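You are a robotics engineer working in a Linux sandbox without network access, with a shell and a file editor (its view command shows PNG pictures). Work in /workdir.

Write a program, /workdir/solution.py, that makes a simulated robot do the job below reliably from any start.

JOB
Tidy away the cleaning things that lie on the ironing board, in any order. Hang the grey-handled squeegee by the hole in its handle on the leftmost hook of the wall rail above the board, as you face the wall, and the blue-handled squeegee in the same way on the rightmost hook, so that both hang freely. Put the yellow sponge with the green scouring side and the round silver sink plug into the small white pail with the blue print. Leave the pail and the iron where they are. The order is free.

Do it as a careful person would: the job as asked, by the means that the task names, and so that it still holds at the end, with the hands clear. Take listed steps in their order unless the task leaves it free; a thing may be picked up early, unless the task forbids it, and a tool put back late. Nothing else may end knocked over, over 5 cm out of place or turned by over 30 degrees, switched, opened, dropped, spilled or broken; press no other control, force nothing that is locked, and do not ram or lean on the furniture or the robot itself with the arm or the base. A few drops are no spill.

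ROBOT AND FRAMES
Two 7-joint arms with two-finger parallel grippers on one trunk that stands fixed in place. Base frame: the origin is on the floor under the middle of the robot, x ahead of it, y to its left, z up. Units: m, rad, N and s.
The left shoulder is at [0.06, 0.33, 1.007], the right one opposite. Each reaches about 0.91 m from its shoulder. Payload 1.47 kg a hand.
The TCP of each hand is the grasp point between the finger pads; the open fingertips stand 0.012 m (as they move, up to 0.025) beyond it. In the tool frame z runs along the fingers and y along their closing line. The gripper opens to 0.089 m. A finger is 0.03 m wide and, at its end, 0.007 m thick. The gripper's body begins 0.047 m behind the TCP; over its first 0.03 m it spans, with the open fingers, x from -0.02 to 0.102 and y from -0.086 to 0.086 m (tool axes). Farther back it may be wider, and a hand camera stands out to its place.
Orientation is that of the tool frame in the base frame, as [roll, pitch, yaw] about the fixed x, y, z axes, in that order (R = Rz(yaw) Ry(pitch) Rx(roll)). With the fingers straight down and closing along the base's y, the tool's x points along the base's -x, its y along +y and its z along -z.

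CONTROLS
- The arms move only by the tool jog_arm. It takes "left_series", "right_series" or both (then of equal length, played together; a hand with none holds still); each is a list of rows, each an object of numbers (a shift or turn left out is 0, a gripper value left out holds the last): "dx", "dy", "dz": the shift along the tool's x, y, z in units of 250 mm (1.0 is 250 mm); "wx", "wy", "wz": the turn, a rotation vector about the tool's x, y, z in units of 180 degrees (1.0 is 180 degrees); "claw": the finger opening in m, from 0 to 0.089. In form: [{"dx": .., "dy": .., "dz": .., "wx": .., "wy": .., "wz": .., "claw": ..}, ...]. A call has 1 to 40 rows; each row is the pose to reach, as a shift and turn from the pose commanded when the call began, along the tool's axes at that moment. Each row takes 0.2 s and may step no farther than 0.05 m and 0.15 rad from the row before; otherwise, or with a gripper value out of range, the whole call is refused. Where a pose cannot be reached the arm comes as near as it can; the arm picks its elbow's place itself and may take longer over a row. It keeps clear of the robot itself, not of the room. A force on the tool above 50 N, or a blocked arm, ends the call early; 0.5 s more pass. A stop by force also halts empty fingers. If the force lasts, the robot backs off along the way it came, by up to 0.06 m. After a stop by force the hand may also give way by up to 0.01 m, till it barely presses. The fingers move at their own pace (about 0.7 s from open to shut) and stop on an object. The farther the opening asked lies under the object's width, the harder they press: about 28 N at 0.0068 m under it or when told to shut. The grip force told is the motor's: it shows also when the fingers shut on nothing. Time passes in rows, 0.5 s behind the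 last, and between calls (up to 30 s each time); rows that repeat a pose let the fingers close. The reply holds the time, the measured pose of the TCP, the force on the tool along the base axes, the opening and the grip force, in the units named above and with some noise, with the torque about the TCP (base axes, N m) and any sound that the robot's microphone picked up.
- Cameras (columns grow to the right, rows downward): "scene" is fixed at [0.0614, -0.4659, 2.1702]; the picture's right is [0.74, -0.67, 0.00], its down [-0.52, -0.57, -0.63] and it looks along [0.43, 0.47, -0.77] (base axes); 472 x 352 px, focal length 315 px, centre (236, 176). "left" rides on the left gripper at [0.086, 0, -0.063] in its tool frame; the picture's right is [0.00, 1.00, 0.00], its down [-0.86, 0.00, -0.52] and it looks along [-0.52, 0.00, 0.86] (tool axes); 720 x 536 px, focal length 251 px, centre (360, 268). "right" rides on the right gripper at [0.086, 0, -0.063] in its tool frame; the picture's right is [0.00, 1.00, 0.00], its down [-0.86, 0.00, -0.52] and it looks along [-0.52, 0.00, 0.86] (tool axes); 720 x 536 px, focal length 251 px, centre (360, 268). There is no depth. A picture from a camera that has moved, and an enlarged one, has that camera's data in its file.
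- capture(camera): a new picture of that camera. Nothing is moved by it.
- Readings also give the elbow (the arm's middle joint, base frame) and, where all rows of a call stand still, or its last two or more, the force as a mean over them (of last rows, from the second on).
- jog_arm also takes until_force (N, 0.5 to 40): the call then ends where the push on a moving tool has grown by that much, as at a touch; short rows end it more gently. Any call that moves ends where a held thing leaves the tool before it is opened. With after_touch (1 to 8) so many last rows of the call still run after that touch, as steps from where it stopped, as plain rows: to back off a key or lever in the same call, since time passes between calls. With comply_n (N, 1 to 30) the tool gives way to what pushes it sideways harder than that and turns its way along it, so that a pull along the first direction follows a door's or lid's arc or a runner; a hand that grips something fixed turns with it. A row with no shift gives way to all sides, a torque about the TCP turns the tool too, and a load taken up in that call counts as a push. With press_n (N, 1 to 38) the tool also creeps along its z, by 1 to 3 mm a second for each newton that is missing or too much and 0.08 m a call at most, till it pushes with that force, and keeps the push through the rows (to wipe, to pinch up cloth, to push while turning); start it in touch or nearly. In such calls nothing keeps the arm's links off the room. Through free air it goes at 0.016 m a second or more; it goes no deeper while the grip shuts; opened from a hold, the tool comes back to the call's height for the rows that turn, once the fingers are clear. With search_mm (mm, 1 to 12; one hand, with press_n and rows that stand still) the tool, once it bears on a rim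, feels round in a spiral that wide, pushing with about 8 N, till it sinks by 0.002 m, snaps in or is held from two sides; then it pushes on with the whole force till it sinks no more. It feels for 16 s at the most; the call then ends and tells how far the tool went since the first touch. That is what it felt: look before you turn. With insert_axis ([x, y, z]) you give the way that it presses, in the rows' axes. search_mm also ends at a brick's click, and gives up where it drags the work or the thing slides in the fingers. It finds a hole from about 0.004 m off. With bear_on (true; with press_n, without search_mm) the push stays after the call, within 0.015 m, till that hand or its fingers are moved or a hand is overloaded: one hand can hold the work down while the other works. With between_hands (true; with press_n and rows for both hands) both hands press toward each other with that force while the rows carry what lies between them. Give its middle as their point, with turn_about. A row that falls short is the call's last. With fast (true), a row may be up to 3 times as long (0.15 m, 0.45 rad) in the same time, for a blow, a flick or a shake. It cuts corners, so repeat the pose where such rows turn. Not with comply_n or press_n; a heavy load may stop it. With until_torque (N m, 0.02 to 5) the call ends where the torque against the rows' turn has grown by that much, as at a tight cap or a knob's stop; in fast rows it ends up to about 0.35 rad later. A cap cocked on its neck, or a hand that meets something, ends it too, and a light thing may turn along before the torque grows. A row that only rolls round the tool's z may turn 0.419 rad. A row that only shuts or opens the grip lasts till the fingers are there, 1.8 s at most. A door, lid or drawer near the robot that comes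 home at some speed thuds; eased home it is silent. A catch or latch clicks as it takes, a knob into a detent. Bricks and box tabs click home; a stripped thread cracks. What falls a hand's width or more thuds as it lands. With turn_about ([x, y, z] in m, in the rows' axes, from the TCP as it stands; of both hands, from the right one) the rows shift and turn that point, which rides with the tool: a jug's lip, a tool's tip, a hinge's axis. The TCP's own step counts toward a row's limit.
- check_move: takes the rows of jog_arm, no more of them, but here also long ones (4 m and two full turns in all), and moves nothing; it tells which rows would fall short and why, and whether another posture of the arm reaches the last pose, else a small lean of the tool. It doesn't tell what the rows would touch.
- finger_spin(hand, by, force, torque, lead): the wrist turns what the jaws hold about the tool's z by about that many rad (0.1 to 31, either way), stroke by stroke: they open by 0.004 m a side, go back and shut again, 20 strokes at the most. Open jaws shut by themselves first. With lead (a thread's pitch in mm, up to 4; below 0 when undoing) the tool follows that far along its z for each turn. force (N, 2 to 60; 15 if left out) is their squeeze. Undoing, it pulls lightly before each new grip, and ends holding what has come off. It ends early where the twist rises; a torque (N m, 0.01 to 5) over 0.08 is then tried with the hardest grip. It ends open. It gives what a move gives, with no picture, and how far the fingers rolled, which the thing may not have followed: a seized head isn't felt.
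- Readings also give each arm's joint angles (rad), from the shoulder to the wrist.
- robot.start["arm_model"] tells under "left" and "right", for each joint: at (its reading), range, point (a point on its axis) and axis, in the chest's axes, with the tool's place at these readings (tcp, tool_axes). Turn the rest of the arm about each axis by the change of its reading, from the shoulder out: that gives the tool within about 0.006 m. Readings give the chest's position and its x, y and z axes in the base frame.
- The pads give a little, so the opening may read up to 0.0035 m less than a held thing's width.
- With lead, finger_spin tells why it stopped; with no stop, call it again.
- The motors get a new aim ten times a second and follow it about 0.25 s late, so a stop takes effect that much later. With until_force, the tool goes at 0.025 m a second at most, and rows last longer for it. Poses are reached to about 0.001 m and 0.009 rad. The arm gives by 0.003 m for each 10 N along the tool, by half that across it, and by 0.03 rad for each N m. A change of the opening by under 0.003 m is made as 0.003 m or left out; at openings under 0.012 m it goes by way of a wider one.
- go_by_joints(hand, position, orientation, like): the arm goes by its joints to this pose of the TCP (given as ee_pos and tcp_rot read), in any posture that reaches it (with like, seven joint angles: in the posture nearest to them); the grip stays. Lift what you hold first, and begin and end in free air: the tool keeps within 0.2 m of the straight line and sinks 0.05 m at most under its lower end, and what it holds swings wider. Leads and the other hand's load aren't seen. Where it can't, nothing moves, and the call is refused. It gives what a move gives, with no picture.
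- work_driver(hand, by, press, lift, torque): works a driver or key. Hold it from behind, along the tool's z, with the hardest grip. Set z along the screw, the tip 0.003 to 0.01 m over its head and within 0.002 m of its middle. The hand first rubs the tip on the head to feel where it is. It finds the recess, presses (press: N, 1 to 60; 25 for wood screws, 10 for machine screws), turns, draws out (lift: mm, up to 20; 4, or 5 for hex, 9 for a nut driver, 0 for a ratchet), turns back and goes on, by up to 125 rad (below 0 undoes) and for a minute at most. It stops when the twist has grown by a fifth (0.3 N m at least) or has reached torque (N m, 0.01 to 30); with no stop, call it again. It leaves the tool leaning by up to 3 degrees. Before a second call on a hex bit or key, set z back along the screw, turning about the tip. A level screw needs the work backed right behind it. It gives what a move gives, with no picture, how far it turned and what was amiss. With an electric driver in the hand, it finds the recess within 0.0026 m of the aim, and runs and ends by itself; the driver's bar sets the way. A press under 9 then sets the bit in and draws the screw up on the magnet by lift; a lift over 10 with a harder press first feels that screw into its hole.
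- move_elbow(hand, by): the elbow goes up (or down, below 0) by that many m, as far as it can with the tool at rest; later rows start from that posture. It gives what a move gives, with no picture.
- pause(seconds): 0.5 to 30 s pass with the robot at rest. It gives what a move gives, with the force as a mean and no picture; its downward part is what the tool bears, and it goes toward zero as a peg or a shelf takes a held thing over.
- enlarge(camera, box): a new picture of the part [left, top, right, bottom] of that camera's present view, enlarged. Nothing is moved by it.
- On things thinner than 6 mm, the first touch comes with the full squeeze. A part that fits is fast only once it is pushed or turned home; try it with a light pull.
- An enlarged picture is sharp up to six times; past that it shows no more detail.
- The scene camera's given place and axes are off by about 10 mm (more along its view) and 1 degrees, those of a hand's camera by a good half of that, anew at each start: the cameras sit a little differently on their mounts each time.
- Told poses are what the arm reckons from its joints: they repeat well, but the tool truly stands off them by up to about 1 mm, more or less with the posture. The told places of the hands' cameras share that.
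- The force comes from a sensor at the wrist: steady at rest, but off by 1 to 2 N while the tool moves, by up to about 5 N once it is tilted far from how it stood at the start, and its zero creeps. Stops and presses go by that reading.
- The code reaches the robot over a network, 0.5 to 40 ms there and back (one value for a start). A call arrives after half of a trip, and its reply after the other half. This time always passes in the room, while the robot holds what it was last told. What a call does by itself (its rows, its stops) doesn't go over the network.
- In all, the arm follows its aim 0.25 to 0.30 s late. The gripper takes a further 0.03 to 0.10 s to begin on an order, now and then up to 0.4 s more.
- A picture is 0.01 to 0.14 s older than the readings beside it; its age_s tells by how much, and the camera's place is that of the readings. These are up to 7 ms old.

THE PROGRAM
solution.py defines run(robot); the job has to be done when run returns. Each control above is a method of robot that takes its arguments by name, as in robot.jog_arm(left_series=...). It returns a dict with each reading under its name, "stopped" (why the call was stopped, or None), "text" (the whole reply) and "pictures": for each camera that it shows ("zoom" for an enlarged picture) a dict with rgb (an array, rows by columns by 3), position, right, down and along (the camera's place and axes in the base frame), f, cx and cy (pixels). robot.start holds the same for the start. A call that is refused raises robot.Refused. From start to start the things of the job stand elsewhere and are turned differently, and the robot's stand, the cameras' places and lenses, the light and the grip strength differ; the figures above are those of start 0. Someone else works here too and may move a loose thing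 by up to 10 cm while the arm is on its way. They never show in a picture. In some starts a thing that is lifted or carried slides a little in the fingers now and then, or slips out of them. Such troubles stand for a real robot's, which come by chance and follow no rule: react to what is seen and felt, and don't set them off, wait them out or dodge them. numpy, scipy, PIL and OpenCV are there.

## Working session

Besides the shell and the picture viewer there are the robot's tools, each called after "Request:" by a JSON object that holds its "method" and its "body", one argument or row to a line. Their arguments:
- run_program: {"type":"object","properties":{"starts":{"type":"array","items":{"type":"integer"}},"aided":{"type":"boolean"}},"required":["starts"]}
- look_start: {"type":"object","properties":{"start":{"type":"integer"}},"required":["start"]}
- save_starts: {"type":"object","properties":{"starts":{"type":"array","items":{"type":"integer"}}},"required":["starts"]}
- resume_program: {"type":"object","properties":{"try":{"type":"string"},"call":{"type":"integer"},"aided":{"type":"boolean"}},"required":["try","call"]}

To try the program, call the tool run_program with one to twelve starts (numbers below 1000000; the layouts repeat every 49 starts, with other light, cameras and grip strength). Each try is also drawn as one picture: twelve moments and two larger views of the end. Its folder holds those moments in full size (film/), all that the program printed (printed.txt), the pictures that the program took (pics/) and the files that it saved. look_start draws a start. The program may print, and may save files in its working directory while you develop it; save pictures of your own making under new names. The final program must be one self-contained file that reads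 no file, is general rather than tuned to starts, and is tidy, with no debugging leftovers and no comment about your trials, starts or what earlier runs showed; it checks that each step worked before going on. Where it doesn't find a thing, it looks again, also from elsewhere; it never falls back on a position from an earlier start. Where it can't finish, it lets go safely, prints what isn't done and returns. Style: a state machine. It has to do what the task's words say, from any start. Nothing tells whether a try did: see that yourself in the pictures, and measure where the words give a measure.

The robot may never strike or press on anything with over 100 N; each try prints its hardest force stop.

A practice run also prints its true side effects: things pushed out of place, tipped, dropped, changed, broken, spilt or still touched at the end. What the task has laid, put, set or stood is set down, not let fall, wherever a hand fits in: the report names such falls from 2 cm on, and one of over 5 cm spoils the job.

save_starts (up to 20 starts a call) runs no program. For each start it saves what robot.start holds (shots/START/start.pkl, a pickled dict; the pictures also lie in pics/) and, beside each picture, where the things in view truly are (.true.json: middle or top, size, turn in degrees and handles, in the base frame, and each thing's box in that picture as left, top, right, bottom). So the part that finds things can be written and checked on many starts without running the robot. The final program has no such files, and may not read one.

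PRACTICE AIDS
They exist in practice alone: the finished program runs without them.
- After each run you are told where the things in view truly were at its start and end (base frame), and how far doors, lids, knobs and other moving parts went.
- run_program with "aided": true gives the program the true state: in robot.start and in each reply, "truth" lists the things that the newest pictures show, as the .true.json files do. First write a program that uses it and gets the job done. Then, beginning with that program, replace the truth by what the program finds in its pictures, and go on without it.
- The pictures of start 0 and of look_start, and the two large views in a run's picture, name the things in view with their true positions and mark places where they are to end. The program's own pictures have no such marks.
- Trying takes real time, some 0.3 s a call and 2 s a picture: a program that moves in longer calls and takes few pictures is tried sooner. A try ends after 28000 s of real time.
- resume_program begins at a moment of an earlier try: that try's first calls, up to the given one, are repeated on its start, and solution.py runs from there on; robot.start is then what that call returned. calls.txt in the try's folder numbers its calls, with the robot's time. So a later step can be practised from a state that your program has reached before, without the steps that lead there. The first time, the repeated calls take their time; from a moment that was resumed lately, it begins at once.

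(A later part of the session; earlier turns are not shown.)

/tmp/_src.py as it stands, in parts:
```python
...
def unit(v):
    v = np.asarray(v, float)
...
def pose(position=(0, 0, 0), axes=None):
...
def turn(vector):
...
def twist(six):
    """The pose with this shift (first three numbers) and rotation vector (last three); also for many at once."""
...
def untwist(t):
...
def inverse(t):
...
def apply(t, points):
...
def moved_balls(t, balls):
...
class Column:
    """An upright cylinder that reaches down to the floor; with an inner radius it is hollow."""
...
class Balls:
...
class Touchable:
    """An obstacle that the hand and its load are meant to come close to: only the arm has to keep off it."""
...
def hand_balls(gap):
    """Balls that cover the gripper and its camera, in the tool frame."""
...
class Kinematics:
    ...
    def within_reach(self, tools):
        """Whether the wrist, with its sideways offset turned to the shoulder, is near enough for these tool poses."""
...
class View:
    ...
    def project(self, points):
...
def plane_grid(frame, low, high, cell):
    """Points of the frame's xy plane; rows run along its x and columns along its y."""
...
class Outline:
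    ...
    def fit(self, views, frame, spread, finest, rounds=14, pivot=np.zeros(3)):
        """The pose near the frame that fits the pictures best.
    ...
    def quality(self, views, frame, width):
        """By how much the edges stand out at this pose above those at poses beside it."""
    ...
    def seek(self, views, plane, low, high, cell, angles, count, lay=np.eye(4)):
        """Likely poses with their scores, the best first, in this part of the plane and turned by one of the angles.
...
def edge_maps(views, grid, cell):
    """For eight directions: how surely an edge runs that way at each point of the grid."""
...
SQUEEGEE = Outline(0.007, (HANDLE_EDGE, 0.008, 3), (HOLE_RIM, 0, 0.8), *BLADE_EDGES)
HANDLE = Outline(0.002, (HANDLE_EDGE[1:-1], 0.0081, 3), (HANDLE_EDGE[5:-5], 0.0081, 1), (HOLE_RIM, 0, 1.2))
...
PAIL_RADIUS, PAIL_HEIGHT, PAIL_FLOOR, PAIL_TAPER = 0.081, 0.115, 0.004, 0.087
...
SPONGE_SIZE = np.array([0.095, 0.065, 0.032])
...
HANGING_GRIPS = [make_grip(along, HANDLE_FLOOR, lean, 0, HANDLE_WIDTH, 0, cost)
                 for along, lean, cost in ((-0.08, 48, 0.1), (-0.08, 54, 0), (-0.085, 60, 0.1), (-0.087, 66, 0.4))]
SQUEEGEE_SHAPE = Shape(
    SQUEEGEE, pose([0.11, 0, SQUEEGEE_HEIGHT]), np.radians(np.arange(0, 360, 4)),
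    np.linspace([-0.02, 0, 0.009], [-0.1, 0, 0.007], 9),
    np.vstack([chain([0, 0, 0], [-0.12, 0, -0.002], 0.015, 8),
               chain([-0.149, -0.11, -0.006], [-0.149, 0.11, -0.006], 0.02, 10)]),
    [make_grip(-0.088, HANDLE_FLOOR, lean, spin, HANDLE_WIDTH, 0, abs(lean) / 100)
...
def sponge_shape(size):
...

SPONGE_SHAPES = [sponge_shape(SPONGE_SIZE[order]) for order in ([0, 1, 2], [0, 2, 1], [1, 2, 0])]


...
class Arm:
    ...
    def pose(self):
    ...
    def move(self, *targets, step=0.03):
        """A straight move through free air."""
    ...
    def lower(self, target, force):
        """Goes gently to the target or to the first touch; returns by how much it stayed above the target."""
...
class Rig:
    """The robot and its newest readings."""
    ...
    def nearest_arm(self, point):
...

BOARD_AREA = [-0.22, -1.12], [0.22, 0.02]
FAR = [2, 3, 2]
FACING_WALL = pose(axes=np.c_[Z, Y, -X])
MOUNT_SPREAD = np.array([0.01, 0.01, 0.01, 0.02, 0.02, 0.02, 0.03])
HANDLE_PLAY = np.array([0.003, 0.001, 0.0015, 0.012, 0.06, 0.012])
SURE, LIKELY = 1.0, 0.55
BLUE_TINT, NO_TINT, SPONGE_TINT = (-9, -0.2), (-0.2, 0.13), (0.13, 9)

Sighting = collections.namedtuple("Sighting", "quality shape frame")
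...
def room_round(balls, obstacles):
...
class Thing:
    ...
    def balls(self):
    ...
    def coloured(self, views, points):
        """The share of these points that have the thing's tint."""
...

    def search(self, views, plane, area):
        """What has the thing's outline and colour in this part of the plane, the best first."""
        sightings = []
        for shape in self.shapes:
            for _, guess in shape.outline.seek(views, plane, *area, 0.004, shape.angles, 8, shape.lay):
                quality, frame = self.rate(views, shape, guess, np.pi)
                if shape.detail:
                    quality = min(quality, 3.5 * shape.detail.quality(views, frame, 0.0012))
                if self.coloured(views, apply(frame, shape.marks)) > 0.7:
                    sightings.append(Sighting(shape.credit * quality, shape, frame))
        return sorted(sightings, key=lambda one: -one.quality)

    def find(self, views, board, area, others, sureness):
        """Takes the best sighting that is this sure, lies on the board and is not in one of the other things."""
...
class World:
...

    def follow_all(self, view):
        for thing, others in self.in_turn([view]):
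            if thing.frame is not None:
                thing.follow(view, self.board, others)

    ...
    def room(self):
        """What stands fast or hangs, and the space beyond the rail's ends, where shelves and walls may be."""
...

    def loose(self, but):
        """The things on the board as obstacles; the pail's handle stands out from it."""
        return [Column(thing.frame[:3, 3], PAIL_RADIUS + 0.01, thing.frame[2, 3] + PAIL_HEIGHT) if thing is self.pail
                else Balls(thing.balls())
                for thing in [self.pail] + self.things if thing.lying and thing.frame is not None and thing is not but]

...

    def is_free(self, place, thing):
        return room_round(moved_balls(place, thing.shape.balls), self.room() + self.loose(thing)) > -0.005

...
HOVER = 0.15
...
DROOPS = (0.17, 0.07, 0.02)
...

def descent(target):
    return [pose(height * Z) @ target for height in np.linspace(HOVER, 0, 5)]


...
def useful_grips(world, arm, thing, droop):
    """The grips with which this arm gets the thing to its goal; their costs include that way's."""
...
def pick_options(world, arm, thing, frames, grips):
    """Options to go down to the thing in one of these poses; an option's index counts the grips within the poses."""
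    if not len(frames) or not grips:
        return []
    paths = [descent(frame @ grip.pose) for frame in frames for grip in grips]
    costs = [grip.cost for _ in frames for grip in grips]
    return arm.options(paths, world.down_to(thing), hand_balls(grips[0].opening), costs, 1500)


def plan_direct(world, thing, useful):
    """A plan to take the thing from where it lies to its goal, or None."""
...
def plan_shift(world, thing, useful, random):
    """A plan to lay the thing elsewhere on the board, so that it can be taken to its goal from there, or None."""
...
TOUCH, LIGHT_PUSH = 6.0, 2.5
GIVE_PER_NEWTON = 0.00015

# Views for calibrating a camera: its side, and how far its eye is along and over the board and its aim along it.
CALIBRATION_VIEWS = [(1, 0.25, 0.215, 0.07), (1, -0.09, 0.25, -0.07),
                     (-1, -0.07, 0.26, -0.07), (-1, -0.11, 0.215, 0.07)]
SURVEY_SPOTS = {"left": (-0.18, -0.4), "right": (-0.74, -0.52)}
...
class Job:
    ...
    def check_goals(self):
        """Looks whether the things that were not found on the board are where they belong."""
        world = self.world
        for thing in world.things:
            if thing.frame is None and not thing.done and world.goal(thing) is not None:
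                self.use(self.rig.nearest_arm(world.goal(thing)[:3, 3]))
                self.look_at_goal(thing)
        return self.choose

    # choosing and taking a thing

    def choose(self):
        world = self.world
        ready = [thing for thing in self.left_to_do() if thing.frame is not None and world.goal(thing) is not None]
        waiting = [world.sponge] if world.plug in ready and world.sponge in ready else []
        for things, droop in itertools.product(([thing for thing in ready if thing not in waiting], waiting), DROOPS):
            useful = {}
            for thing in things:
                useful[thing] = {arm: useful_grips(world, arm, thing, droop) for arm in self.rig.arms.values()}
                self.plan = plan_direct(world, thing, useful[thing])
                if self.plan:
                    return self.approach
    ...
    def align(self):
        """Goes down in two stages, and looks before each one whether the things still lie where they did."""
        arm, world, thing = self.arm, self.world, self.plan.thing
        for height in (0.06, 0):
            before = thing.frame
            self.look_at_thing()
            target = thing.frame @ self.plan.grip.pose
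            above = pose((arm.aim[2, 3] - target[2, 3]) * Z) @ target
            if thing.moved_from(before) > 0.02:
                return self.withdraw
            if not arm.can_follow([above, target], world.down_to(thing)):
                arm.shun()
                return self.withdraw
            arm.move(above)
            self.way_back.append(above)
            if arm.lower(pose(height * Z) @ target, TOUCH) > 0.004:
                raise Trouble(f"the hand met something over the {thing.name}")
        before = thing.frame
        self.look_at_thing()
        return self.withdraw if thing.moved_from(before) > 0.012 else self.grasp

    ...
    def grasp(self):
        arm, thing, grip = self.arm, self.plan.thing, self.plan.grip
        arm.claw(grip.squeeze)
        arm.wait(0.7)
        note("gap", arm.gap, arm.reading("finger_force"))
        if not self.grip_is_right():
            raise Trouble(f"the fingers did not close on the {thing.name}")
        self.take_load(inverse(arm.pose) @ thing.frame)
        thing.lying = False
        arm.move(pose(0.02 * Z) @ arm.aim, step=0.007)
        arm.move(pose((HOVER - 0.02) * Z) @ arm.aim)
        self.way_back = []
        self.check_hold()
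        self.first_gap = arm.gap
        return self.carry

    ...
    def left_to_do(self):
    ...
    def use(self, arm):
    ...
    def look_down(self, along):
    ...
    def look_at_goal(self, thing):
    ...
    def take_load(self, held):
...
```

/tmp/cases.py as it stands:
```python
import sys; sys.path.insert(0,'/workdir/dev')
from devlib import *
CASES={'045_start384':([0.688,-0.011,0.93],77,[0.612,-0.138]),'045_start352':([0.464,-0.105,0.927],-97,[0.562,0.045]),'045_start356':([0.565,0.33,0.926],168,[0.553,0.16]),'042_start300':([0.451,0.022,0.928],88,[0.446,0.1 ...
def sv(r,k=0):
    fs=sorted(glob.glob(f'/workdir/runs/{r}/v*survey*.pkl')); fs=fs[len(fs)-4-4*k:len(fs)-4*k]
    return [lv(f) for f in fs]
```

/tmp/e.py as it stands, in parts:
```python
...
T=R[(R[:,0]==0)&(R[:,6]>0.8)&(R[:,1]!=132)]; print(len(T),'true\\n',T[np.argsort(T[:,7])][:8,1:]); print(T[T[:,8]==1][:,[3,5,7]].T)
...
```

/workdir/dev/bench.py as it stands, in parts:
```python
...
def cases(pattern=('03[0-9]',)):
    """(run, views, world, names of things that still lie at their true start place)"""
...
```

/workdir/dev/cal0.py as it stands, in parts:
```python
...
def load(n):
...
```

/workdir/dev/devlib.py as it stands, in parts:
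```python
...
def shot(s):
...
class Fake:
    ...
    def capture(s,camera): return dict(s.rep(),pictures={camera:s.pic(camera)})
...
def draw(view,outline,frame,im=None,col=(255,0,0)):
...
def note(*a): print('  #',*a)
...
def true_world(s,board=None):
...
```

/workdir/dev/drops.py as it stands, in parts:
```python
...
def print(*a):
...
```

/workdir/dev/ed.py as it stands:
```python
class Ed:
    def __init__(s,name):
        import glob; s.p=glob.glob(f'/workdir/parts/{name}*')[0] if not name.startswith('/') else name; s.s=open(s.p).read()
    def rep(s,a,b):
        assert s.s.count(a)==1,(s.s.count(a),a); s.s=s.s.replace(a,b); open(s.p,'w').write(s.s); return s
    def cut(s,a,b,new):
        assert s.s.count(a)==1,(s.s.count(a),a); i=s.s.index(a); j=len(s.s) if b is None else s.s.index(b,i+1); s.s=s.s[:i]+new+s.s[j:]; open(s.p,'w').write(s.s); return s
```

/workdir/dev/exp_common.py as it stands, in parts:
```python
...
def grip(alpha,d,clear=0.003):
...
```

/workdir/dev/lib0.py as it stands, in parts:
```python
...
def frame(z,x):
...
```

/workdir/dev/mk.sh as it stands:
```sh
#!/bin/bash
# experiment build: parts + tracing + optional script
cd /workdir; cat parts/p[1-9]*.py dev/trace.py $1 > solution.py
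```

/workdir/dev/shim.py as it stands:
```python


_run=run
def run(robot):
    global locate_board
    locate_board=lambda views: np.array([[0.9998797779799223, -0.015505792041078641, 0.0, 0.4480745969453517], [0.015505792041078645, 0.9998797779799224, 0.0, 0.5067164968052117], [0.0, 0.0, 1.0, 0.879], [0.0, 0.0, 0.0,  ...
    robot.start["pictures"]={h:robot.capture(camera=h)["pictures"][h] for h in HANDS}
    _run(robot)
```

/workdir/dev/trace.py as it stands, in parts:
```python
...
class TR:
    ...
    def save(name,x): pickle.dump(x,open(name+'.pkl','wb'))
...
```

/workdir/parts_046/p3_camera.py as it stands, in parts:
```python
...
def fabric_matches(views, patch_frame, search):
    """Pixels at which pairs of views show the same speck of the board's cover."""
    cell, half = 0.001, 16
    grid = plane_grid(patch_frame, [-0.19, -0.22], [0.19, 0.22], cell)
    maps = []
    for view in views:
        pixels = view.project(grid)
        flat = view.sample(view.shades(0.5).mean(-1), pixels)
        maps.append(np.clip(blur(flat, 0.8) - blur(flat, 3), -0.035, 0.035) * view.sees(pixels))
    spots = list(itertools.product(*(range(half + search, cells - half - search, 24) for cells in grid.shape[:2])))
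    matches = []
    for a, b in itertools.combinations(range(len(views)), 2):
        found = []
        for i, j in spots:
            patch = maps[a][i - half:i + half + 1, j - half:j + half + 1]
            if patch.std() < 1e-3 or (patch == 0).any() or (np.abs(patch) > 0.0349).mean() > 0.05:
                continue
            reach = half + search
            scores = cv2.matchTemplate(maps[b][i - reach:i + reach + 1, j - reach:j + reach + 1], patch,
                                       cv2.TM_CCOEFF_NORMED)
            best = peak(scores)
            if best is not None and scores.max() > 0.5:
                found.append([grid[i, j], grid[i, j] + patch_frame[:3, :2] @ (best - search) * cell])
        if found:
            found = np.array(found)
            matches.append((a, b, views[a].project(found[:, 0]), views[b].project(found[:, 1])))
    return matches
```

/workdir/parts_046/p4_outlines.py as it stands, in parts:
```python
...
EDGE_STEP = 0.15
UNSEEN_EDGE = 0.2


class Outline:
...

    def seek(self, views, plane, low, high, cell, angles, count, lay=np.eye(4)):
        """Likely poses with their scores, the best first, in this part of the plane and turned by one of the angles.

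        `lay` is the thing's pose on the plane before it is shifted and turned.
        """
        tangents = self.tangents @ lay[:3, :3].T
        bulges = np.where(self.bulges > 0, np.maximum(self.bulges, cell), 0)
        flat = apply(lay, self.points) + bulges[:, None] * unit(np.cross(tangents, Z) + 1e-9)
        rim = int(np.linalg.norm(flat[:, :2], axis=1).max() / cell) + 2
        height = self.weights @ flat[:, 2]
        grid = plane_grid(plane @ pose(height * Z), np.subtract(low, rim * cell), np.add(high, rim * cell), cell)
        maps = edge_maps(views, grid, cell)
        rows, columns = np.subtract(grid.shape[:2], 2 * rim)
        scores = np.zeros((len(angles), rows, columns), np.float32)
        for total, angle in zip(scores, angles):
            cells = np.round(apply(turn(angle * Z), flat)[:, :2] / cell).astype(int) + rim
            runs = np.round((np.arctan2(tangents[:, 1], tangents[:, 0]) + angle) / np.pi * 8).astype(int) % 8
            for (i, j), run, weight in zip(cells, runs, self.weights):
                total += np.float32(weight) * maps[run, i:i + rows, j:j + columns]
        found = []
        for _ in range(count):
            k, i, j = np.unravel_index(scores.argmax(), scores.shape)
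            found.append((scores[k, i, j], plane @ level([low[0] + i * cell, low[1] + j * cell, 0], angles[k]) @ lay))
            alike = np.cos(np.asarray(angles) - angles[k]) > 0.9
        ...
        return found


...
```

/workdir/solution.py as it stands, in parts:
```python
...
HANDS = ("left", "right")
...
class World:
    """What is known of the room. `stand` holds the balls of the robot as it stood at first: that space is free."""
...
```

View /workdir/view/a.png

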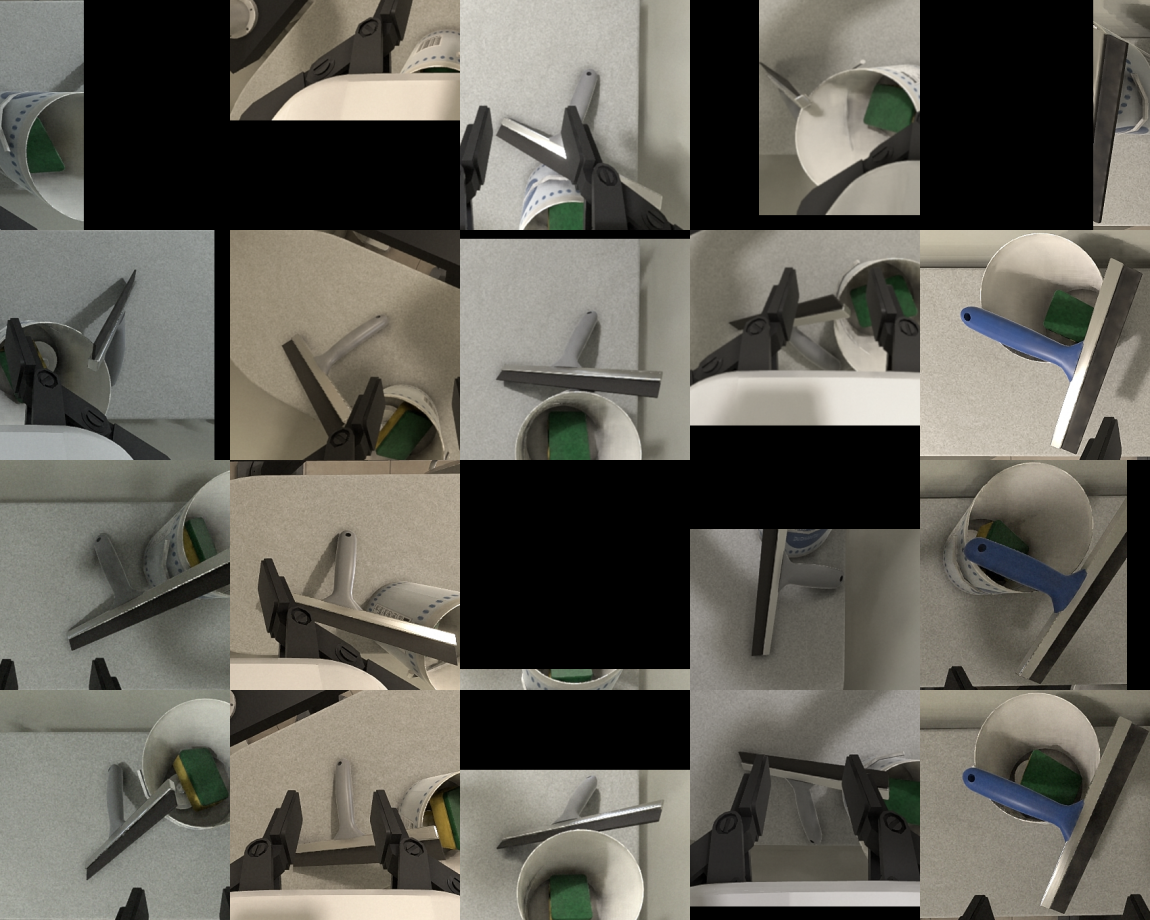

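```bash
cd /workdir && grep -n "def seek" -A32 parts/p3*.py | grep -n "note\|TR\." ; grep -n "note(\|TR\." parts/p[6-7]*.py | cut -c1-170; python - <<'E'
import sys; sys.path.insert(0,'dev')
from ed import Ed
import glob
def where(s): return [f for f in sorted(glob.glob('/workdir/parts/p*.py')) if s in open(f).read()][0]
e=Ed(where('def seek('))
e.cut('''        height = self.weights @ flat[:, 2]
''','''        found = []
        for _ in range(count):''','''        height = self.weights @ flat[:, 2]
        layers = np.round((flat[:, 2] - height) / LAYER).astype(int) * (np.ptp(flat[:, 2]) > 3 * LAYER)
        grid = plane_grid(plane @ pose(height * Z), np.subtract(low, rim * cell), np.add(high, rim * cell), cell)
        maps = {layer: edge_maps(views, grid + layer * LAYER * plane[:3, 2], cell) for layer in set(layers)}
        rows, columns = np.subtract(grid.shape[:2], 2 * rim)
        scores = np.zeros((len(angles), rows, columns), np.float32)
        for total, angle in zip(scores, angles):
            cells = np.round(apply(turn(angle * Z), flat)[:, :2] / cell).astype(int) + rim
            runs = np.round((np.arctan2(tangents[:, 1], tangents[:, 0]) + angle) / np.pi * 8).astype(int) % 8
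            for (i, j), layer, run, weight in zip(cells, layers, runs, self.weights):
                total += np.float32(weight) * maps[layer][run, i:i + rows, j:j + columns]
''')
e.rep("`lay` is the thing's pose on the plane before it is shifted and turned.","`lay` is the thing's pose on the plane before it is shifted and turned. A tall outline is matched in layers.")
e.rep("UNSEEN_EDGE = 0.2\n","UNSEEN_EDGE = 0.2\nLAYER = 0.015\n")
E
cat > /tmp/t.py <<'E'
exec(open('/tmp/cases.py').read())
def propped(side,deg):
    a,b=np.array([0,0,-0.004]),np.array([-0.149,side*0.123,-0.008])
    return SQUEEGEE_SHAPE.lay@pose(a)@turn(side*np.radians(deg)*unit(b-a))@pose(-a)
lays=[(f'{s}/{d}',propped(s,d)) for s in(1,-1) for d in(12,24,36,48,60)]+[('rim',pose(PAIL_HEIGHT*Z)@SQUEEGEE_SHAPE.lay),('flat',SQUEEGEE_SHAPE.lay)]
print([(n,apply(l,[-0.078,0,0])[2].round(3)) for n,l in lays])
rows=[]
for r,(m,yaw,p) in CASES.items():
    vs=sv(r); w=true_world(int(r.split('start')[1])%49); t=time.time()
    w.pail.frame=None; w.pail.find(vs,w.board,BOARD_AREA,[],SURE); spot=apply(inverse(w.board),w.pail.frame[:3,3])[:2]
    res=[]
    for n,lay in lays:
        for k,(sc,g) in enumerate(SQUEEGEE.seek(vs,w.board,*BOARD_AREA,0.004,SQUEEGEE_SHAPE.angles,3,lay)):
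            f=SQUEEGEE.fit(vs,g,np.array([0.005,0.005,0.005,0.06,0.06,0.04]),0.0012,14,pivot=np.array([-0.11,0,0]))
            res.append((min(SQUEEGEE.quality(vs,f,0.0012),3.5*HANDLE.quality(vs,f,0.0012)),n,k,sc,f))
    res.sort(key=lambda x:-x[0]); print(r,round(time.time()-t),'s pail',round(w.pail.sureness,2))
    for q,n,k,sc,f in res[:6]: print('  ',round(q,3),n,k,round(float(sc),3),(apply(f,[-0.078,0,0])-m).round(3),'tilt',np.degrees(np.arccos(f[2,2])).round(),'hole z',(f[2,3]-.879).round(3))
    row=[]
    for v in sorted(vs,key=lambda v:np.linalg.norm(v.eye-m))[:2]:
        u=v.project(np.array(m)).astype(int); im=cv2.copyMakeBorder(draw(v,SQUEEGEE,res[0][4]),400,400,400,400,0); u=np.clip(u,-200,[900,700])+400
        row.append(cv2.resize(im[u[1]-170:u[1]+170,u[0]-170:u[0]+170],(250,250),interpolation=cv2.INTER_AREA))
    rows.append(np.vstack(row))
Image.fromarray(np.hstack(rows)).save('/workdir/view/a.png')
E
OMP_NUM_THREADS=1 python /tmp/t.py
```

```text
parts/p6_motion.py:272:                TR.jogged(self, q[0], ahead[count - 1], count)
parts/p7_world.py:41:    note("rail", np.round(qualities, 2))
parts/p7_world.py:50:    note("hook", frame[:3, 3].round(4), (untwist(inverse(guess) @ frame)[:3] * 1000).round(1), round(quality, 2))
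parts/p7_world.py:65:    note("handle", (untwist(inverse(guess) @ frame) * 1000).round(1), round(quality, 2))
parts/p7_world.py:75:    note("hangs", (untwist(inverse(hanging) @ frame) * 1000).round(1), round(quality, 2))
parts/p7_world.py:95:    note("calibration", sum(len(m[2]) for m in matches), len(matches), np.round(guess * 1000, 1), np.median(np.abs(misses(guess))).round(2))
parts/p7_world.py:145:                TR.found(self, quality, frame, 2)
parts/p7_world.py:162:        TR.found(self, self.sureness * self.least_quality, frame, 1)
parts/p7_world.py:212:            note("sponge share", thing.coloured([view], inside))
parts/p7_world.py:216:        note("plug in pail", np.round([r[0] for r in sightings], 2))
[('1/12', np.float64(0.024)), ('1/24', np.float64(0.034)), ('1/36', np.float64(0.042)), ('1/48', np.float64(0.049)), ('1/60', np.float64(0.054)), ('-1/12', np.float64(0.024)), ('-1/24', np.float64(0.034)), ('-1/36', np.float64(0.042)), ('-1/48', np.float64(0.049)), ('-1/60', np.float64(0.054)), ('rim', np.float64(0.129)), ('flat', np.float64(0.014))]
045_start384 16 s pail 1.96
   0.342 1/36 0 0.306 [ 0.001 -0.001  0.001] tilt 45.0 hole z 0.016
   0.342 1/48 0 0.378 [ 0.001 -0.001  0.001] tilt 45.0 hole z 0.016
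   0.341 1/60 2 0.314 [ 0.001 -0.001  0.001] tilt 45.0 hole z 0.016
   0.215 -1/60 0 0.357 [0.216 0.199 0.009] tilt 55.0 hole z 0.026
   0.198 -1/60 2 0.314 [0.235 0.21  0.011] tilt 63.0 hole z 0.016
   0.197 -1/48 1 0.298 [ 0.239  0.197 -0.003] tilt 56.0 hole z 0.008
045_start352 15 s pail 1.96
   0.384 1/48 0 0.294 [-0.002 -0.002  0.001] tilt 41.0 hole z 0.016
   0.383 1/36 0 0.323 [-0.002 -0.002  0.001] tilt 40.0 hole z 0.016
   0.374 1/24 0 0.341 [-0.001 -0.002  0.001] tilt 40.0 hole z 0.016
   0.242 -1/60 0 0.326 [0.052 0.554 0.015] tilt 58.0 hole z 0.019
   0.215 rim 1 0.277 [-0.197  0.437  0.068] tilt 12.0 hole z 0.101
   0.209 -1/48 0 0.321 [ 0.052  0.565 -0.001] tilt 52.0 hole z 0.01
045_start356 14 s pail 1.85
   0.325 1/36 0 0.339 [0.001 0.001 0.002] tilt 39.0 hole z 0.018
   0.324 1/48 0 0.317 [0.    0.001 0.002] tilt 39.0 hole z 0.018
   0.283 1/60 1 0.324 [0.111 0.227 0.013] tilt 62.0 hole z 0.015
   0.267 1/60 2 0.32 [0.105 0.203 0.014] tilt 61.0 hole z 0.023
   0.262 -1/60 0 0.345 [-0.001  0.279  0.019] tilt 55.0 hole z 0.031
   0.216 -1/60 2 0.321 [ 0.109 -0.32   0.005] tilt 61.0 hole z 0.007
042_start300 14 s pail 1.56
   0.26 -1/36 0 0.297 [ 0.001 -0.    -0.001] tilt 42.0 hole z 0.014
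   0.257 -1/48 0 0.314 [ 0.001 -0.    -0.001] tilt 42.0 hole z 0.015
   0.228 -1/60 0 0.334 [-0.213  0.568  0.004] tilt 59.0 hole z 0.012
   0.218 -1/36 2 0.24 [-0.002  0.606 -0.004] tilt 43.0 hole z 0.013
   0.215 -1/48 1 0.289 [-0.005  0.024  0.003] tilt 49.0 hole z 0.009
   0.188 1/60 0 0.332 [0.067 0.518 0.007] tilt 56.0 hole z 0.009
045_start361 14 s pail 1.46
   0.369 rim 0 0.415 [0.    0.    0.002] tilt 8.0 hole z 0.129
   0.243 rim 1 0.326 [ 0.01  -0.026  0.006] tilt 7.0 hole z 0.135
   0.149 rim 2 0.3 [0.02  0.008 0.002] tilt 10.0 hole z 0.127
   0.125 1/60 0 0.328 [-0.059 -0.267 -0.082] tilt 60.0 hole z 0.01
   0.112 -1/48 1 0.275 [ 0.036 -0.196 -0.07 ] tilt 52.0 hole z 0.029
   0.101 -1/12 2 0.24 [ 0.339  0.219 -0.107] tilt 13.0 hole z 0.011
```

View /workdir/view/a.png

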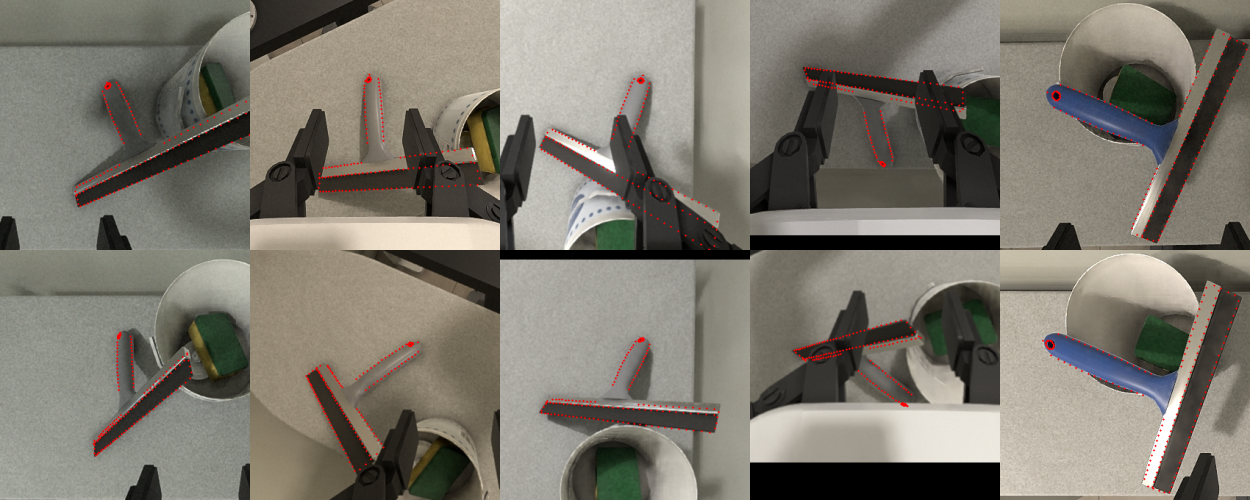

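```bash
cd /workdir && python - <<'E'
import sys; sys.path.insert(0,'dev')
from ed import Ed
import glob
def E(s): return Ed([f for f in sorted(glob.glob('/workdir/parts/p*.py')) if s in open(f).read()][0])
def rep(a,b): E(a).rep(a,b)
rep('''SPONGE_SHAPES = [sponge_shape(SPONGE_SIZE[order]) for order in ([0, 1, 2], [0, 2, 1], [1, 2, 0])]
''','''def propped_lay(side, degrees):
    """A squeegee on its handle's end and one end of its blade, with the other end propped up."""
    return SQUEEGEE_SHAPE.lay @ turn(side * np.radians(degrees) * unit([-0.149, side * 0.123, -0.004]))


SPONGE_SHAPES = [sponge_shape(SPONGE_SIZE[order]) for order in ([0, 1, 2], [0, 2, 1], [1, 2, 0])]
LAYS_AT_PAIL = [pose(PAIL_HEIGHT * Z) @ SQUEEGEE_SHAPE.lay,
                *(propped_lay(side, degrees) for side in (1, -1) for degrees in (22, 36, 48))]
''')
rep('''SURE, LIKELY = 1.0, 0.55
''','''PROPPED_PLAY = np.array([0.005, 0.005, 0.005, 0.06, 0.06, 0.04])
SURE, LIKELY = 1.0, 0.55
''')
rep('''    def search(self, views, plane, area):
''','''    def sight(self, views, shape, frame, quality):
        """A sighting of the outline counts only as far as the thing's detail and colour are there, too."""
        if shape.detail:
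            quality = min(quality, 3.5 * shape.detail.quality(views, frame, 0.0012))
        return Sighting(shape.credit * quality * (self.coloured(views, apply(frame, shape.marks)) > 0.7), shape, frame)

    def search(self, views, plane, area):
''')
rep('''                if shape.detail:
                    quality = min(quality, 3.5 * shape.detail.quality(views, frame, 0.0012))
                if self.coloured(views, apply(frame, shape.marks)) > 0.7:
                    sightings.append(Sighting(shape.credit * quality, shape, frame))
''','''                sightings.append(self.sight(views, shape, frame, quality))
''')
rep('''    def follow_all(self, view):
''','''    def find_at_pail(self, thing, views):
        """Seeks a squeegee that has fallen on the pail or against it."""
        best = 1.3 * thing.least_quality
        for lay in LAYS_AT_PAIL:
            for _, guess in SQUEEGEE.seek(views, self.pail.frame, *ROUND_THE_PAIL, 0.004, thing.shape.angles, 4, lay):
                frame = SQUEEGEE.fit(views, guess, PROPPED_PLAY, 0.0012, pivot=-thing.shape.lay[:3, 3])
                quality = thing.sight(views, thing.shape, frame, SQUEEGEE.quality(views, frame, 0.0012)).quality
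                if quality > best and -0.045 < room_round(moved_balls(frame, thing.shape.balls), [self.pail_body()]) < 0:
                    best, thing.frame, thing.hung = quality, frame, False
                note("at pail", round(quality, 2), round(room_round(moved_balls(frame, thing.shape.balls), [self.pail_body()]), 3), apply(frame, [-0.078, 0, 0]).round(3)) if quality > 0.14 else None

    def follow_all(self, view):
''')
rep('''BOARD_AREA = [-0.22, -1.12], [0.22, 0.02]
''','''BOARD_AREA = [-0.22, -1.12], [0.22, 0.02]
ROUND_THE_PAIL = [-0.22, -0.22], [0.22, 0.22]
''')
E('def loose(').cut('    def loose(self, but):','    def is_free(','''    def pail_body(self):
        """The pail as an obstacle; its handle stands out from it."""
        return Column(self.pail.frame[:3, 3], PAIL_RADIUS + 0.01, self.pail.frame[2, 3] + PAIL_HEIGHT)

    def loose(self, but):
        return [self.pail_body() if thing is self.pail else Balls(thing.balls())
                for thing in [self.pail] + self.things if thing.lying and thing.frame is not None and thing is not but]

    def down_to(self, thing):
        """The obstacles for a move down to this thing. Where it lies level, its grips keep the hand off the board."""
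        top = Touchable(self.top()) if thing.frame[2, 2] > 0.999 else self.top()
        return self.room() + [top] + self.loose(thing)

''')
rep('''def descent(target):
    return [pose(height * Z) @ target for height in np.linspace(HOVER, 0, 5)]
''','''def way_up(frame):
    """The way straight off a thing that lies in this pose, for each metre of height."""
    return frame[:3, 2] / frame[2, 2]


def descent(target, up=Z):
    return [pose(height * up) @ target for height in np.linspace(HOVER, 0, 5)]
''')
rep("paths = [descent(frame @ grip.pose) for","paths = [descent(frame @ grip.pose, way_up(frame)) for")
rep('''            target = thing.frame @ self.plan.grip.pose
            above = pose((arm.aim[2, 3] - target[2, 3]) * Z) @ target
''','''            target, up = thing.frame @ self.plan.grip.pose, way_up(thing.frame)
            above = pose((arm.aim[2, 3] - target[2, 3]) * up) @ target
''')
rep("if arm.lower(pose(height * Z) @ target, TOUCH)","if arm.lower(pose(height * up) @ target, TOUCH)")
rep('''        self.take_load(inverse(arm.pose) @ thing.frame)
''','''        off_plan = untwist(inverse(arm.pose) @ thing.frame @ grip.pose)
        self.take_load(twist(off_plan * ALONG_THE_PADS) @ inverse(grip.pose))
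''')
rep('''        arm.move(pose(0.02 * Z) @ arm.aim, step=0.007)
        arm.move(pose((HOVER - 0.02) * Z) @ arm.aim)
''','''        arm.move(pose(0.02 * way_up(thing.frame)) @ arm.aim, step=0.007)
        arm.move(pose((HOVER - 0.02) * way_up(thing.frame)) @ arm.aim)
''')
rep('''GIVE_PER_NEWTON = 0.00015
''','''GIVE_PER_NEWTON = 0.00015

# The shifts and turns of a thing, in the tool frame, that the closing fingers do not put right.
ALONG_THE_PADS = np.array([1, 0, 1, 0, 1, 0])
''')
rep('''                self.look_at_goal(thing)
        return self.choose
''','''                self.look_at_goal(thing)
        return self.search_at_pail

    def search_at_pail(self):
        """A squeegee that neither lies flat nor hangs may lean on the pail."""
        world = self.world
        missing = [thing for thing in self.left_to_do() if thing.frame is None and thing.hook is not None]
        if missing and world.pail.frame is not None:
            self.use(self.rig.nearest_arm(world.pail.frame[:3, 3]))
            along = apply(inverse(world.board), world.pail.frame[:3, 3])[1]
            views = [self.look_down(along + side) for side in (0.15, 0, -0.15)]
            for thing in missing:
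                world.find_at_pail(thing, views)
        return self.choose
''')
E
cat > /tmp/t.py <<'E'
exec(open('/tmp/cases.py').read())
import devlib
log=[]
devlib.note=lambda *a: log.append(a)
for r,(m,yaw,p) in CASES.items():
  s=int(r.split('start')[1])%49
  for k in (0,1,2):
    vs=sv(r,k); w=true_world(s); t=time.time(); log.clear()
    w.pail.frame=None; w.pail.find(vs,w.board,BOARD_AREA,[],SURE)
    th=w.things[3 if p is None else 2]
    for o in w.things: o.frame=None
    w.find_at_pail(th,vs)
    print(r,k,round(time.time()-t),'s',None if th.frame is None else (apply(th.frame,[-0.078,0,0])-m).round(3),sorted({(float(a[1]),float(a[2]),round(float(np.linalg.norm(a[3]-m)),2)) for a in log if a[0]=='at pail'})[::-1][:5])
    if k==0 and th.frame is not None:
        rig=Rig(Fake(shot(s)[0]))
        for droop in DROOPS:
            useful={a:useful_grips(w,a,th,droop) for a in rig.arms.values()}
            pl=plan_direct(w,th,useful) or plan_shift(w,th,useful,rig.random)
            if pl: print('    plan',droop,pl.arm.hand,round(pl.cost,2),'shift' if pl.place is not None else 'direct'); break
        else: print('    NO PLAN')
E
OMP_NUM_THREADS=1 python /tmp/t.py
```

```text
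045_start384 0 8 s [ 0.001 -0.001  0.001] [(0.34, -0.009, 0.0), (0.29, -0.008, 0.0), (0.15, -0.048, 0.02)]
    NO PLAN
045_start384 1 8 s [0.001 0.    0.001] [(0.35, -0.008, 0.0), (0.35, -0.009, 0.0), (0.15, -0.01, 0.15)]
045_start384 2 8 s [ 0.001 -0.001  0.001] [(0.35, -0.008, 0.0), (0.35, -0.009, 0.0), (0.19, 0.002, 0.02), (0.16, -0.003, 0.03), (0.15, -0.021, 0.08)]
045_start352 0 8 s [-0.002 -0.002  0.001] [(0.38, -0.007, 0.0), (0.31, -0.011, 0.01), (0.18, 0.098, 0.35), (0.18, 0.051, 0.12), (0.17, -0.052, 0.01)]
    plan 0.17 right 2.98 direct
045_start352 1 8 s [-0.002 -0.001  0.001] [(0.28, -0.007, 0.0), (0.27, -0.008, 0.0), (0.25, -0.014, 0.0), (0.19, 0.109, 0.11), (0.15, 0.019, 0.12)]
045_start352 2 7 s [ 0.005  0.002 -0.   ] [(0.34, -0.009, 0.01), (0.33, -0.009, 0.01), (0.19, -0.008, 0.1), (0.18, 0.014, 0.03), (0.18, -0.022, 0.02)]
045_start356 0 7 s [0.    0.    0.002] [(0.33, -0.008, 0.0), (0.32, -0.008, 0.0), (0.22, -0.014, 0.16), (0.18, -0.004, 0.26), (0.18, -0.009, 0.01)]
    plan 0.17 left 9.21 shift
045_start356 1 8 s [-0.     0.001  0.002] [(0.31, -0.007, 0.0), (0.23, -0.001, 0.15), (0.19, -0.005, 0.17), (0.15, 0.043, 0.35), (0.14, -0.002, 0.27)]
045_start356 2 8 s [0.    0.001 0.003] [(0.3, -0.006, 0.0), (0.18, -0.007, 0.02), (0.17, -0.015, 0.27)]
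042_start300 0 8 s [ 0.001 -0.    -0.001] [(0.26, -0.008, 0.0), (0.21, -0.005, 0.02), (0.21, -0.011, 0.03), (0.18, 0.102, 0.37), (0.18, -0.001, 0.03)]
    plan 0.17 left 1.66 direct
042_start300 1 8 s [ 0.002  0.    -0.003] [(0.29, -0.009, 0.0), (0.28, -0.008, 0.0), (0.21, 0.118, 0.39), (0.21, -0.004, 0.03), (0.2, 0.023, 0.02)]
042_start300 2 8 s [0.001 0.001 0.001] [(0.29, -0.007, 0.0), (0.28, -0.008, 0.0), (0.24, -0.008, 0.03), (0.24, -0.01, 0.03), (0.2, 0.115, 0.39)]
045_start361 0 8 s [0.    0.    0.002] [(0.37, -0.004, 0.0), (0.36, -0.005, 0.0)]
    plan 0.17 right 2.11 direct
045_start361 1 8 s [0.    0.    0.002] [(0.39, -0.005, 0.0)]
045_start361 2 8 s [0.    0.    0.002] [(0.37, -0.003, 0.0)]
```

```bash
cd /workdir && python - <<'E'
import sys; sys.path.insert(0,'dev')
from ed import Ed
Ed('p7').rep('''                if quality > best and -0.045 < room_round(moved_balls(frame, thing.shape.balls), [self.pail_body()]) < 0:
''','''                touches = abs(room_round(moved_balls(frame, thing.shape.balls), [self.pail_body()])) < 0.015
                if quality > best and touches:
''')
E
cat > /tmp/t.py <<'E'
exec(open('/tmp/cases.py').read())
import devlib
devlib.note=lambda *a: 0
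for r in list(CASES):
    s=int(r.split('start')[1])%49
    vs=sv(r,0); w=true_world(s); w.pail.frame=None; w.pail.find(vs,w.board,BOARD_AREA,[],SURE); th=w.things[3 if '361' in r else 2]
    for o in w.things: o.frame=None
    w.find_at_pail(th,vs); rig=Rig(Fake(shot(s)[0])); print(r,way_up(th.frame))
    out=[]
    for g in th.shape.grips+HANGING_GRIPS:
        path=np.array(descent(th.frame@g.pose,way_up(th.frame)))
        b=np.vstack([moved_balls(t,hand_balls(g.opening)) for t in path])
        out.append([round(1000*room_round(b,o)) for o in([w.top()],[w.pail_body()],w.room())]+[int(a.kin.within_reach(path).all()) for a in rig.arms.values()])
    if '384' in r or '356' in r: print(np.array(out).T)
    else: print(np.array(out).T[:2])
E
OMP_NUM_THREADS=1 python /tmp/t.py
```

```text
045_start384 [0.9007 0.4291 1.    ]
[[-10  38  20  34  28  28  34  29  38  29  36   8  35 -13  33  32  34  34]
 [ 26  27  26  27  25  25  27  26  27  26  26  25  25  25  26  25  25  25]
 [-11   8 -31 -26 -43 -43 -16 -31 -22 -13 -11 -27  14 -10 -26 -14   3  17]
 [  0   0   0   0   0   0   0   0   0   0   0   0   0   0   0   0   0   1]
 [  0   0   0   0   0   0   0   0   0   0   0   0   0   0   0   0   0   0]]
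045_start352 [-0.7068 -0.4787  1.    ]
[[ -7  35  24  32  27  27  32  27  35  28  34  12  33 -11  31  30  32  32]
 [ 61  57  61  57  56  56  57  61  57  61  57  60  50  59  59  56  52  48]]
045_start356 [-0.4     0.7042  1.    ]
[[ -4  36  27  33  27  27  33  28  36  29  35  15  33  -8  32  31  32  32]
 [ 61 -13  57  18  52  49  52  57  35  61   3  64 -20  65  11  -2 -14 -24]
 [ 59  87  65  74  83  83  74  74  87  63  99  56  97  40 103 100  97  98]
 [  1   1   1   1   1   1   1   1   1   1   1   1   1   1   1   1   1   1]
 [  0   0   0   0   0   0   0   0   0   0   0   0   0   0   0   0   0   0]]
042_start300 [ 0.6536 -0.6119  1.    ]
[[-10  34  21  31  25  25  31  26  34  26  33   9  31 -13  30  29  30  31]
 [ 22  26  21  24  21  21  24  21  26  22  25  21  24  18  23  23  24  24]]
045_start361 [-0.0412  0.1433  1.    ]
[[119 119 118 119 117 117 119 118 119 119 118 118 117 117 118 118 117 116]
 [  4   5   3   5   2   2   5   3   5   4   4   3   3   2   3   3   3   2]]
```

```bash
cd /workdir && cat > dev/mkshim.py <<'E'
import sys,pickle,os
b=pickle.load(open('/workdir/dev/boards.pkl','rb'))[int(sys.argv[1])%49].copy(); b[2,3]=0.879
open('/workdir/dev/shim.py','w').write(f'''

_run=run
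_winit=World.__init__
def _wi(self,*a):
    _winit(self,*a)
    for t in (self.plug,self.sponge): t.done,t.lying=True,False
World.__init__=_wi
def run(robot):
    global locate_board
    locate_board=lambda views: np.array({b.tolist()})
    robot.start["pictures"]={{h:robot.capture(camera=h)["pictures"][h] for h in HANDS}}
    _run(robot)
''')
os.system('bash /workdir/dev/mk.sh dev/shim.py')
E
python dev/mkshim.py 352; tail -c 300 solution.py
```

```text
9999946914404504, -0.003258387778992567, 0.0, 0.4599805987538315], [0.003258387778992567, 0.9999946914404504, 0.0, 0.4782604031579495], [0.0, 0.0, 0.9999999999999999, 0.879], [0.0, 0.0, 0.0, 1.0]])
    robot.start["pictures"]={h:robot.capture(camera=h)["pictures"][h] for h in HANDS}
    _run(robot)
```

Request:
{"method": "resume_program", "body": {
  "try": "045_start352",
  "call": 603
}}

```text
start 352: the program ran to its end; ended at 1319 s after 253 calls; force stops 0; side effects: sponge was dropped, not set down; sponge was let fall 16 cm into its place; picture: runs/047_start352/film.png
truly, at the start (base frame, m): plug middle [0.334, -0.018, 0.893], turned -105.0 degrees; yogurt pail middle [0.562, 0.045, 0.937], turned 116.0 degrees; squeegee middle [0.393, 0.313, 0.892], turned 30.0 degrees; left laundry hook rail hook top [0.69, 0.0, 1.555], turned -90.0 degrees; squeegee middle [0.367, -0.213, 0.892], turned -4.0 degrees; right laundry hook rail hook top [0.69, -0.5, 1.555], turned -90.0 degrees; sponge middle [0.315, 0.097, 0.895], turned -71.0 degrees; wool wash bottle middle [0.506, 0.457, 1.465], turned -117.0 degrees; cedar balls box middle [0.497, 0.568, 1.43], turned -93.0 degrees; wool wash bottle middle [0.602, 0.456, 1.465], turned -98.0 degrees; iron heat dial middle [0.475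, 0.541, 0.939], turned to 0.0 degrees (shut 0.0, open 270.0); cedar balls box middle [0.577, 0.569, 1.43], turned -89.0 degrees; iron middle [0.46, 0.541, 0.936], turned 0.0 degrees; ironing starch bottle middle [0.505, 0.675, 1.47], turned -75.0 degrees
truly, at the end (base frame, m): plug middle [0.577, 0.019, 0.897], turned -75.0 degrees; yogurt pail middle [0.562, 0.045, 0.937], turned 115.0 degrees; squeegee middle [0.685, 0.0, 1.472], turned 89.0 degrees; left laundry hook rail hook top [0.69, 0.0, 1.555], turned -90.0 degrees; squeegee middle [0.685, -0.5, 1.472], turned 89.0 degrees; right laundry hook rail hook top [0.69, -0.5, 1.555], turned -90.0 degrees; sponge middle [0.563, 0.056, 0.914], turned -13.0 degrees; cedar balls box middle [0.497, 0.568, 1.43], turned -93.0 degrees; wool wash bottle middle [0.506, 0.457, 1.465], turned -117.0 degrees; ironing starch bottle middle [0.505, 0.675, 1.47], turned -75.0 degrees; stain bars box middle [0.49, 0.78, 1.397], turned -90.0 degrees
truly, parts that move: iron heat dial turns from 0 (shut) to 270 (open) degrees: 0 at the start, 0 to 0 on the way, 0 at the end; pail handle turns from 0 (shut) to 200 (open) degrees: -0 at the start, -0 to -0 on the way, -0 at the end
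all is tidied away
```

```bash
cd /workdir && python dev/mkshim.py 356
```

```text
(no output)
```

Request:
{"method": "resume_program", "body": {
  "try": "045_start356",
  "call": 553
}}

```text
start 356: the program ran to its end; ended at 1400 s after 347 calls; force stops 0; side effects: squeegee was dropped, not set down; squeegee was dropped, not set down; picture: runs/048_start356/film.png
truly, at the start (base frame, m): plug middle [0.384, 0.214, 0.893], turned 75.0 degrees; yogurt pail middle [0.553, 0.16, 0.937], turned -107.0 degrees; squeegee middle [0.563, 0.392, 0.892], turned 174.0 degrees; left laundry hook rail hook top [0.74, 0.15, 1.555], turned -90.0 degrees; squeegee middle [0.542, -0.107, 0.892], turned -73.0 degrees; right laundry hook rail hook top [0.74, -0.35, 1.555], turned -90.0 degrees; sponge middle [0.351, 0.363, 0.895], turned -97.0 degrees; pail handle middle [0.508, 0.174, 0.949], turned to -0.0 degrees (shut 0.0, open 200.0); wool wash bottle middle [0.556, 0.607, 1.465], turned -117.0 degrees
truly, at the end (base frame, m): yogurt pail middle [0.553, 0.16, 0.937], turned -107.0 degrees; squeegee middle [0.735, 0.15, 1.472], turned 90.0 degrees; left laundry hook rail hook top [0.74, 0.15, 1.555], turned -90.0 degrees; squeegee middle [0.735, -0.35, 1.472], turned 89.0 degrees; right laundry hook rail hook top [0.74, -0.35, 1.555], turned -90.0 degrees; sponge middle [0.555, 0.17, 0.917], turned -90.0 degrees
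truly, parts that move: pail handle turns from 0 (shut) to 200 (open) degrees: -0 at the start, -0 to -0 on the way, -0 at the end; iron heat dial turns from 0 (shut) to 270 (open) degrees: 0 at the start, 0 to 0 on the way, 0 at the end
grasp: the left hand did not get there: stopped in row 6 (left hand): the held thing left the tool; the commanded pose is now the measured one
the grey squeegee has slipped from the hand
all is tidied away
```

```bash
cd /workdir && grep -c DROP runs/045_start356/log.txt; grep -n -B22 -A3 "left the tool" runs/048_start356/log.txt | cut -c1-170 | tail -45; python dev/mkshim.py 361
```

```text
2
96-    jog 5 pred 0.07 plan 0.09
97-    view 22
98-  # at pail 0.17 -0.01 [0.568 0.33  0.915]
99-  # at pail 0.23 -0.007 [0.565 0.331 0.929]
100-  # at pail 0.21 -0.006 [0.561 0.331 0.932]
101-  # at pail 0.16 -0.026 [0.503 0.271 0.933]
102-  # at pail 0.17 -0.029 [0.525 0.265 0.937]
103-> choose t=1109 call 135
104-> approach t=1109 call 135 grey squeegee left lean 35 cost 8.9 shift
105-    jog 5 pred 0.05 plan 0.25
106-   JOINT off 0.37 dt 1.6 [ 0.853  0.129 -0.585  1.503  0.524  1.471 -1.016] [ 0.5937 -0.0452 -0.4243  1.7064  0.3322  1.3036 -0.4324] [ 0.805 -0.049 -0.63   1.705  0.
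107-    jog 6 pred 0.06 plan 0.29
108-> align t=1128 call 140
109-    view 23
110-    found pail q0.41 [0.5547 0.1579] -0 
111-    found grey squeegee q0.30 [0.5958 0.3948] 63 
112-    view 24
113-    found grey squeegee q0.27 [0.5965 0.3952] 63 
114-    view 25
115-    found grey squeegee q0.31 [0.5976 0.3953] 63 
116-> grasp t=1143 call 150
117-  # gap 0.0284 27.5
118:   stopped: stopped in row 6 (left hand): the held thing left the tool; the commanded pose is now the measured one
119:!! grasp: the left hand did not get there: stopped in row 6 (left hand): the held thing left the tool; the commanded pose is now the measured one
120-> recover t=1148 call 154
121-!! the grey squeegee has slipped from the hand
122-> set_up t=1161 call 158
```

Request:
{"method": "resume_program", "body": {
  "try": "045_start361",
  "call": 536
}}

```text
start 361: the program ran to its end; ended at 1136 s after 246 calls; force stops 0; side effects: sponge was dropped, not set down; sponge was let fall 16 cm into its place; picture: runs/049_start361/film.png
truly, at the start (base frame, m): plug middle [0.245, -0.324, 0.893], turned -139.0 degrees; yogurt pail middle [0.592, -0.284, 0.937], turned -134.0 degrees; squeegee middle [0.747, -0.103, 0.892], turned -21.0 degrees; left laundry hook rail hook top [0.7, -0.276, 1.555], turned -135.0 degrees; squeegee middle [0.329, -0.442, 0.892], turned -135.0 degrees; right laundry hook rail hook top [0.346, -0.629, 1.555], turned -135.0 degrees; sponge middle [0.469, -0.094, 0.895], turned 49.0 degrees; pail handle middle [0.558, -0.25, 0.949], turned to -0.0 degrees (shut 0.0, open 200.0); ironing board middle [0.471, -0.3, 0.439], turned -135.0 degrees
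truly, at the end (base frame, m): plug middle [0.62, -0.278, 0.897], turned 69.0 degrees; yogurt pail middle [0.592, -0.284, 0.937], turned -134.0 degrees; squeegee middle [0.697, -0.272, 1.472], turned 43.0 degrees; left laundry hook rail hook top [0.7, -0.276, 1.555], turned -135.0 degrees; squeegee middle [0.343, -0.626, 1.472], turned 44.0 degrees; right laundry hook rail hook top [0.346, -0.629, 1.555], turned -135.0 degrees; sponge middle [0.58, -0.289, 0.915], turned 22.0 degrees
truly, parts that move: pail handle turns from 0 (shut) to 200 (open) degrees: -0 at the start, -0 to -0 on the way, -0 at the end; iron heat dial turns from 0 (shut) to 270 (open) degrees: 0 at the start, 0 to 0 on the way, 0 at the end
all is tidied away
```

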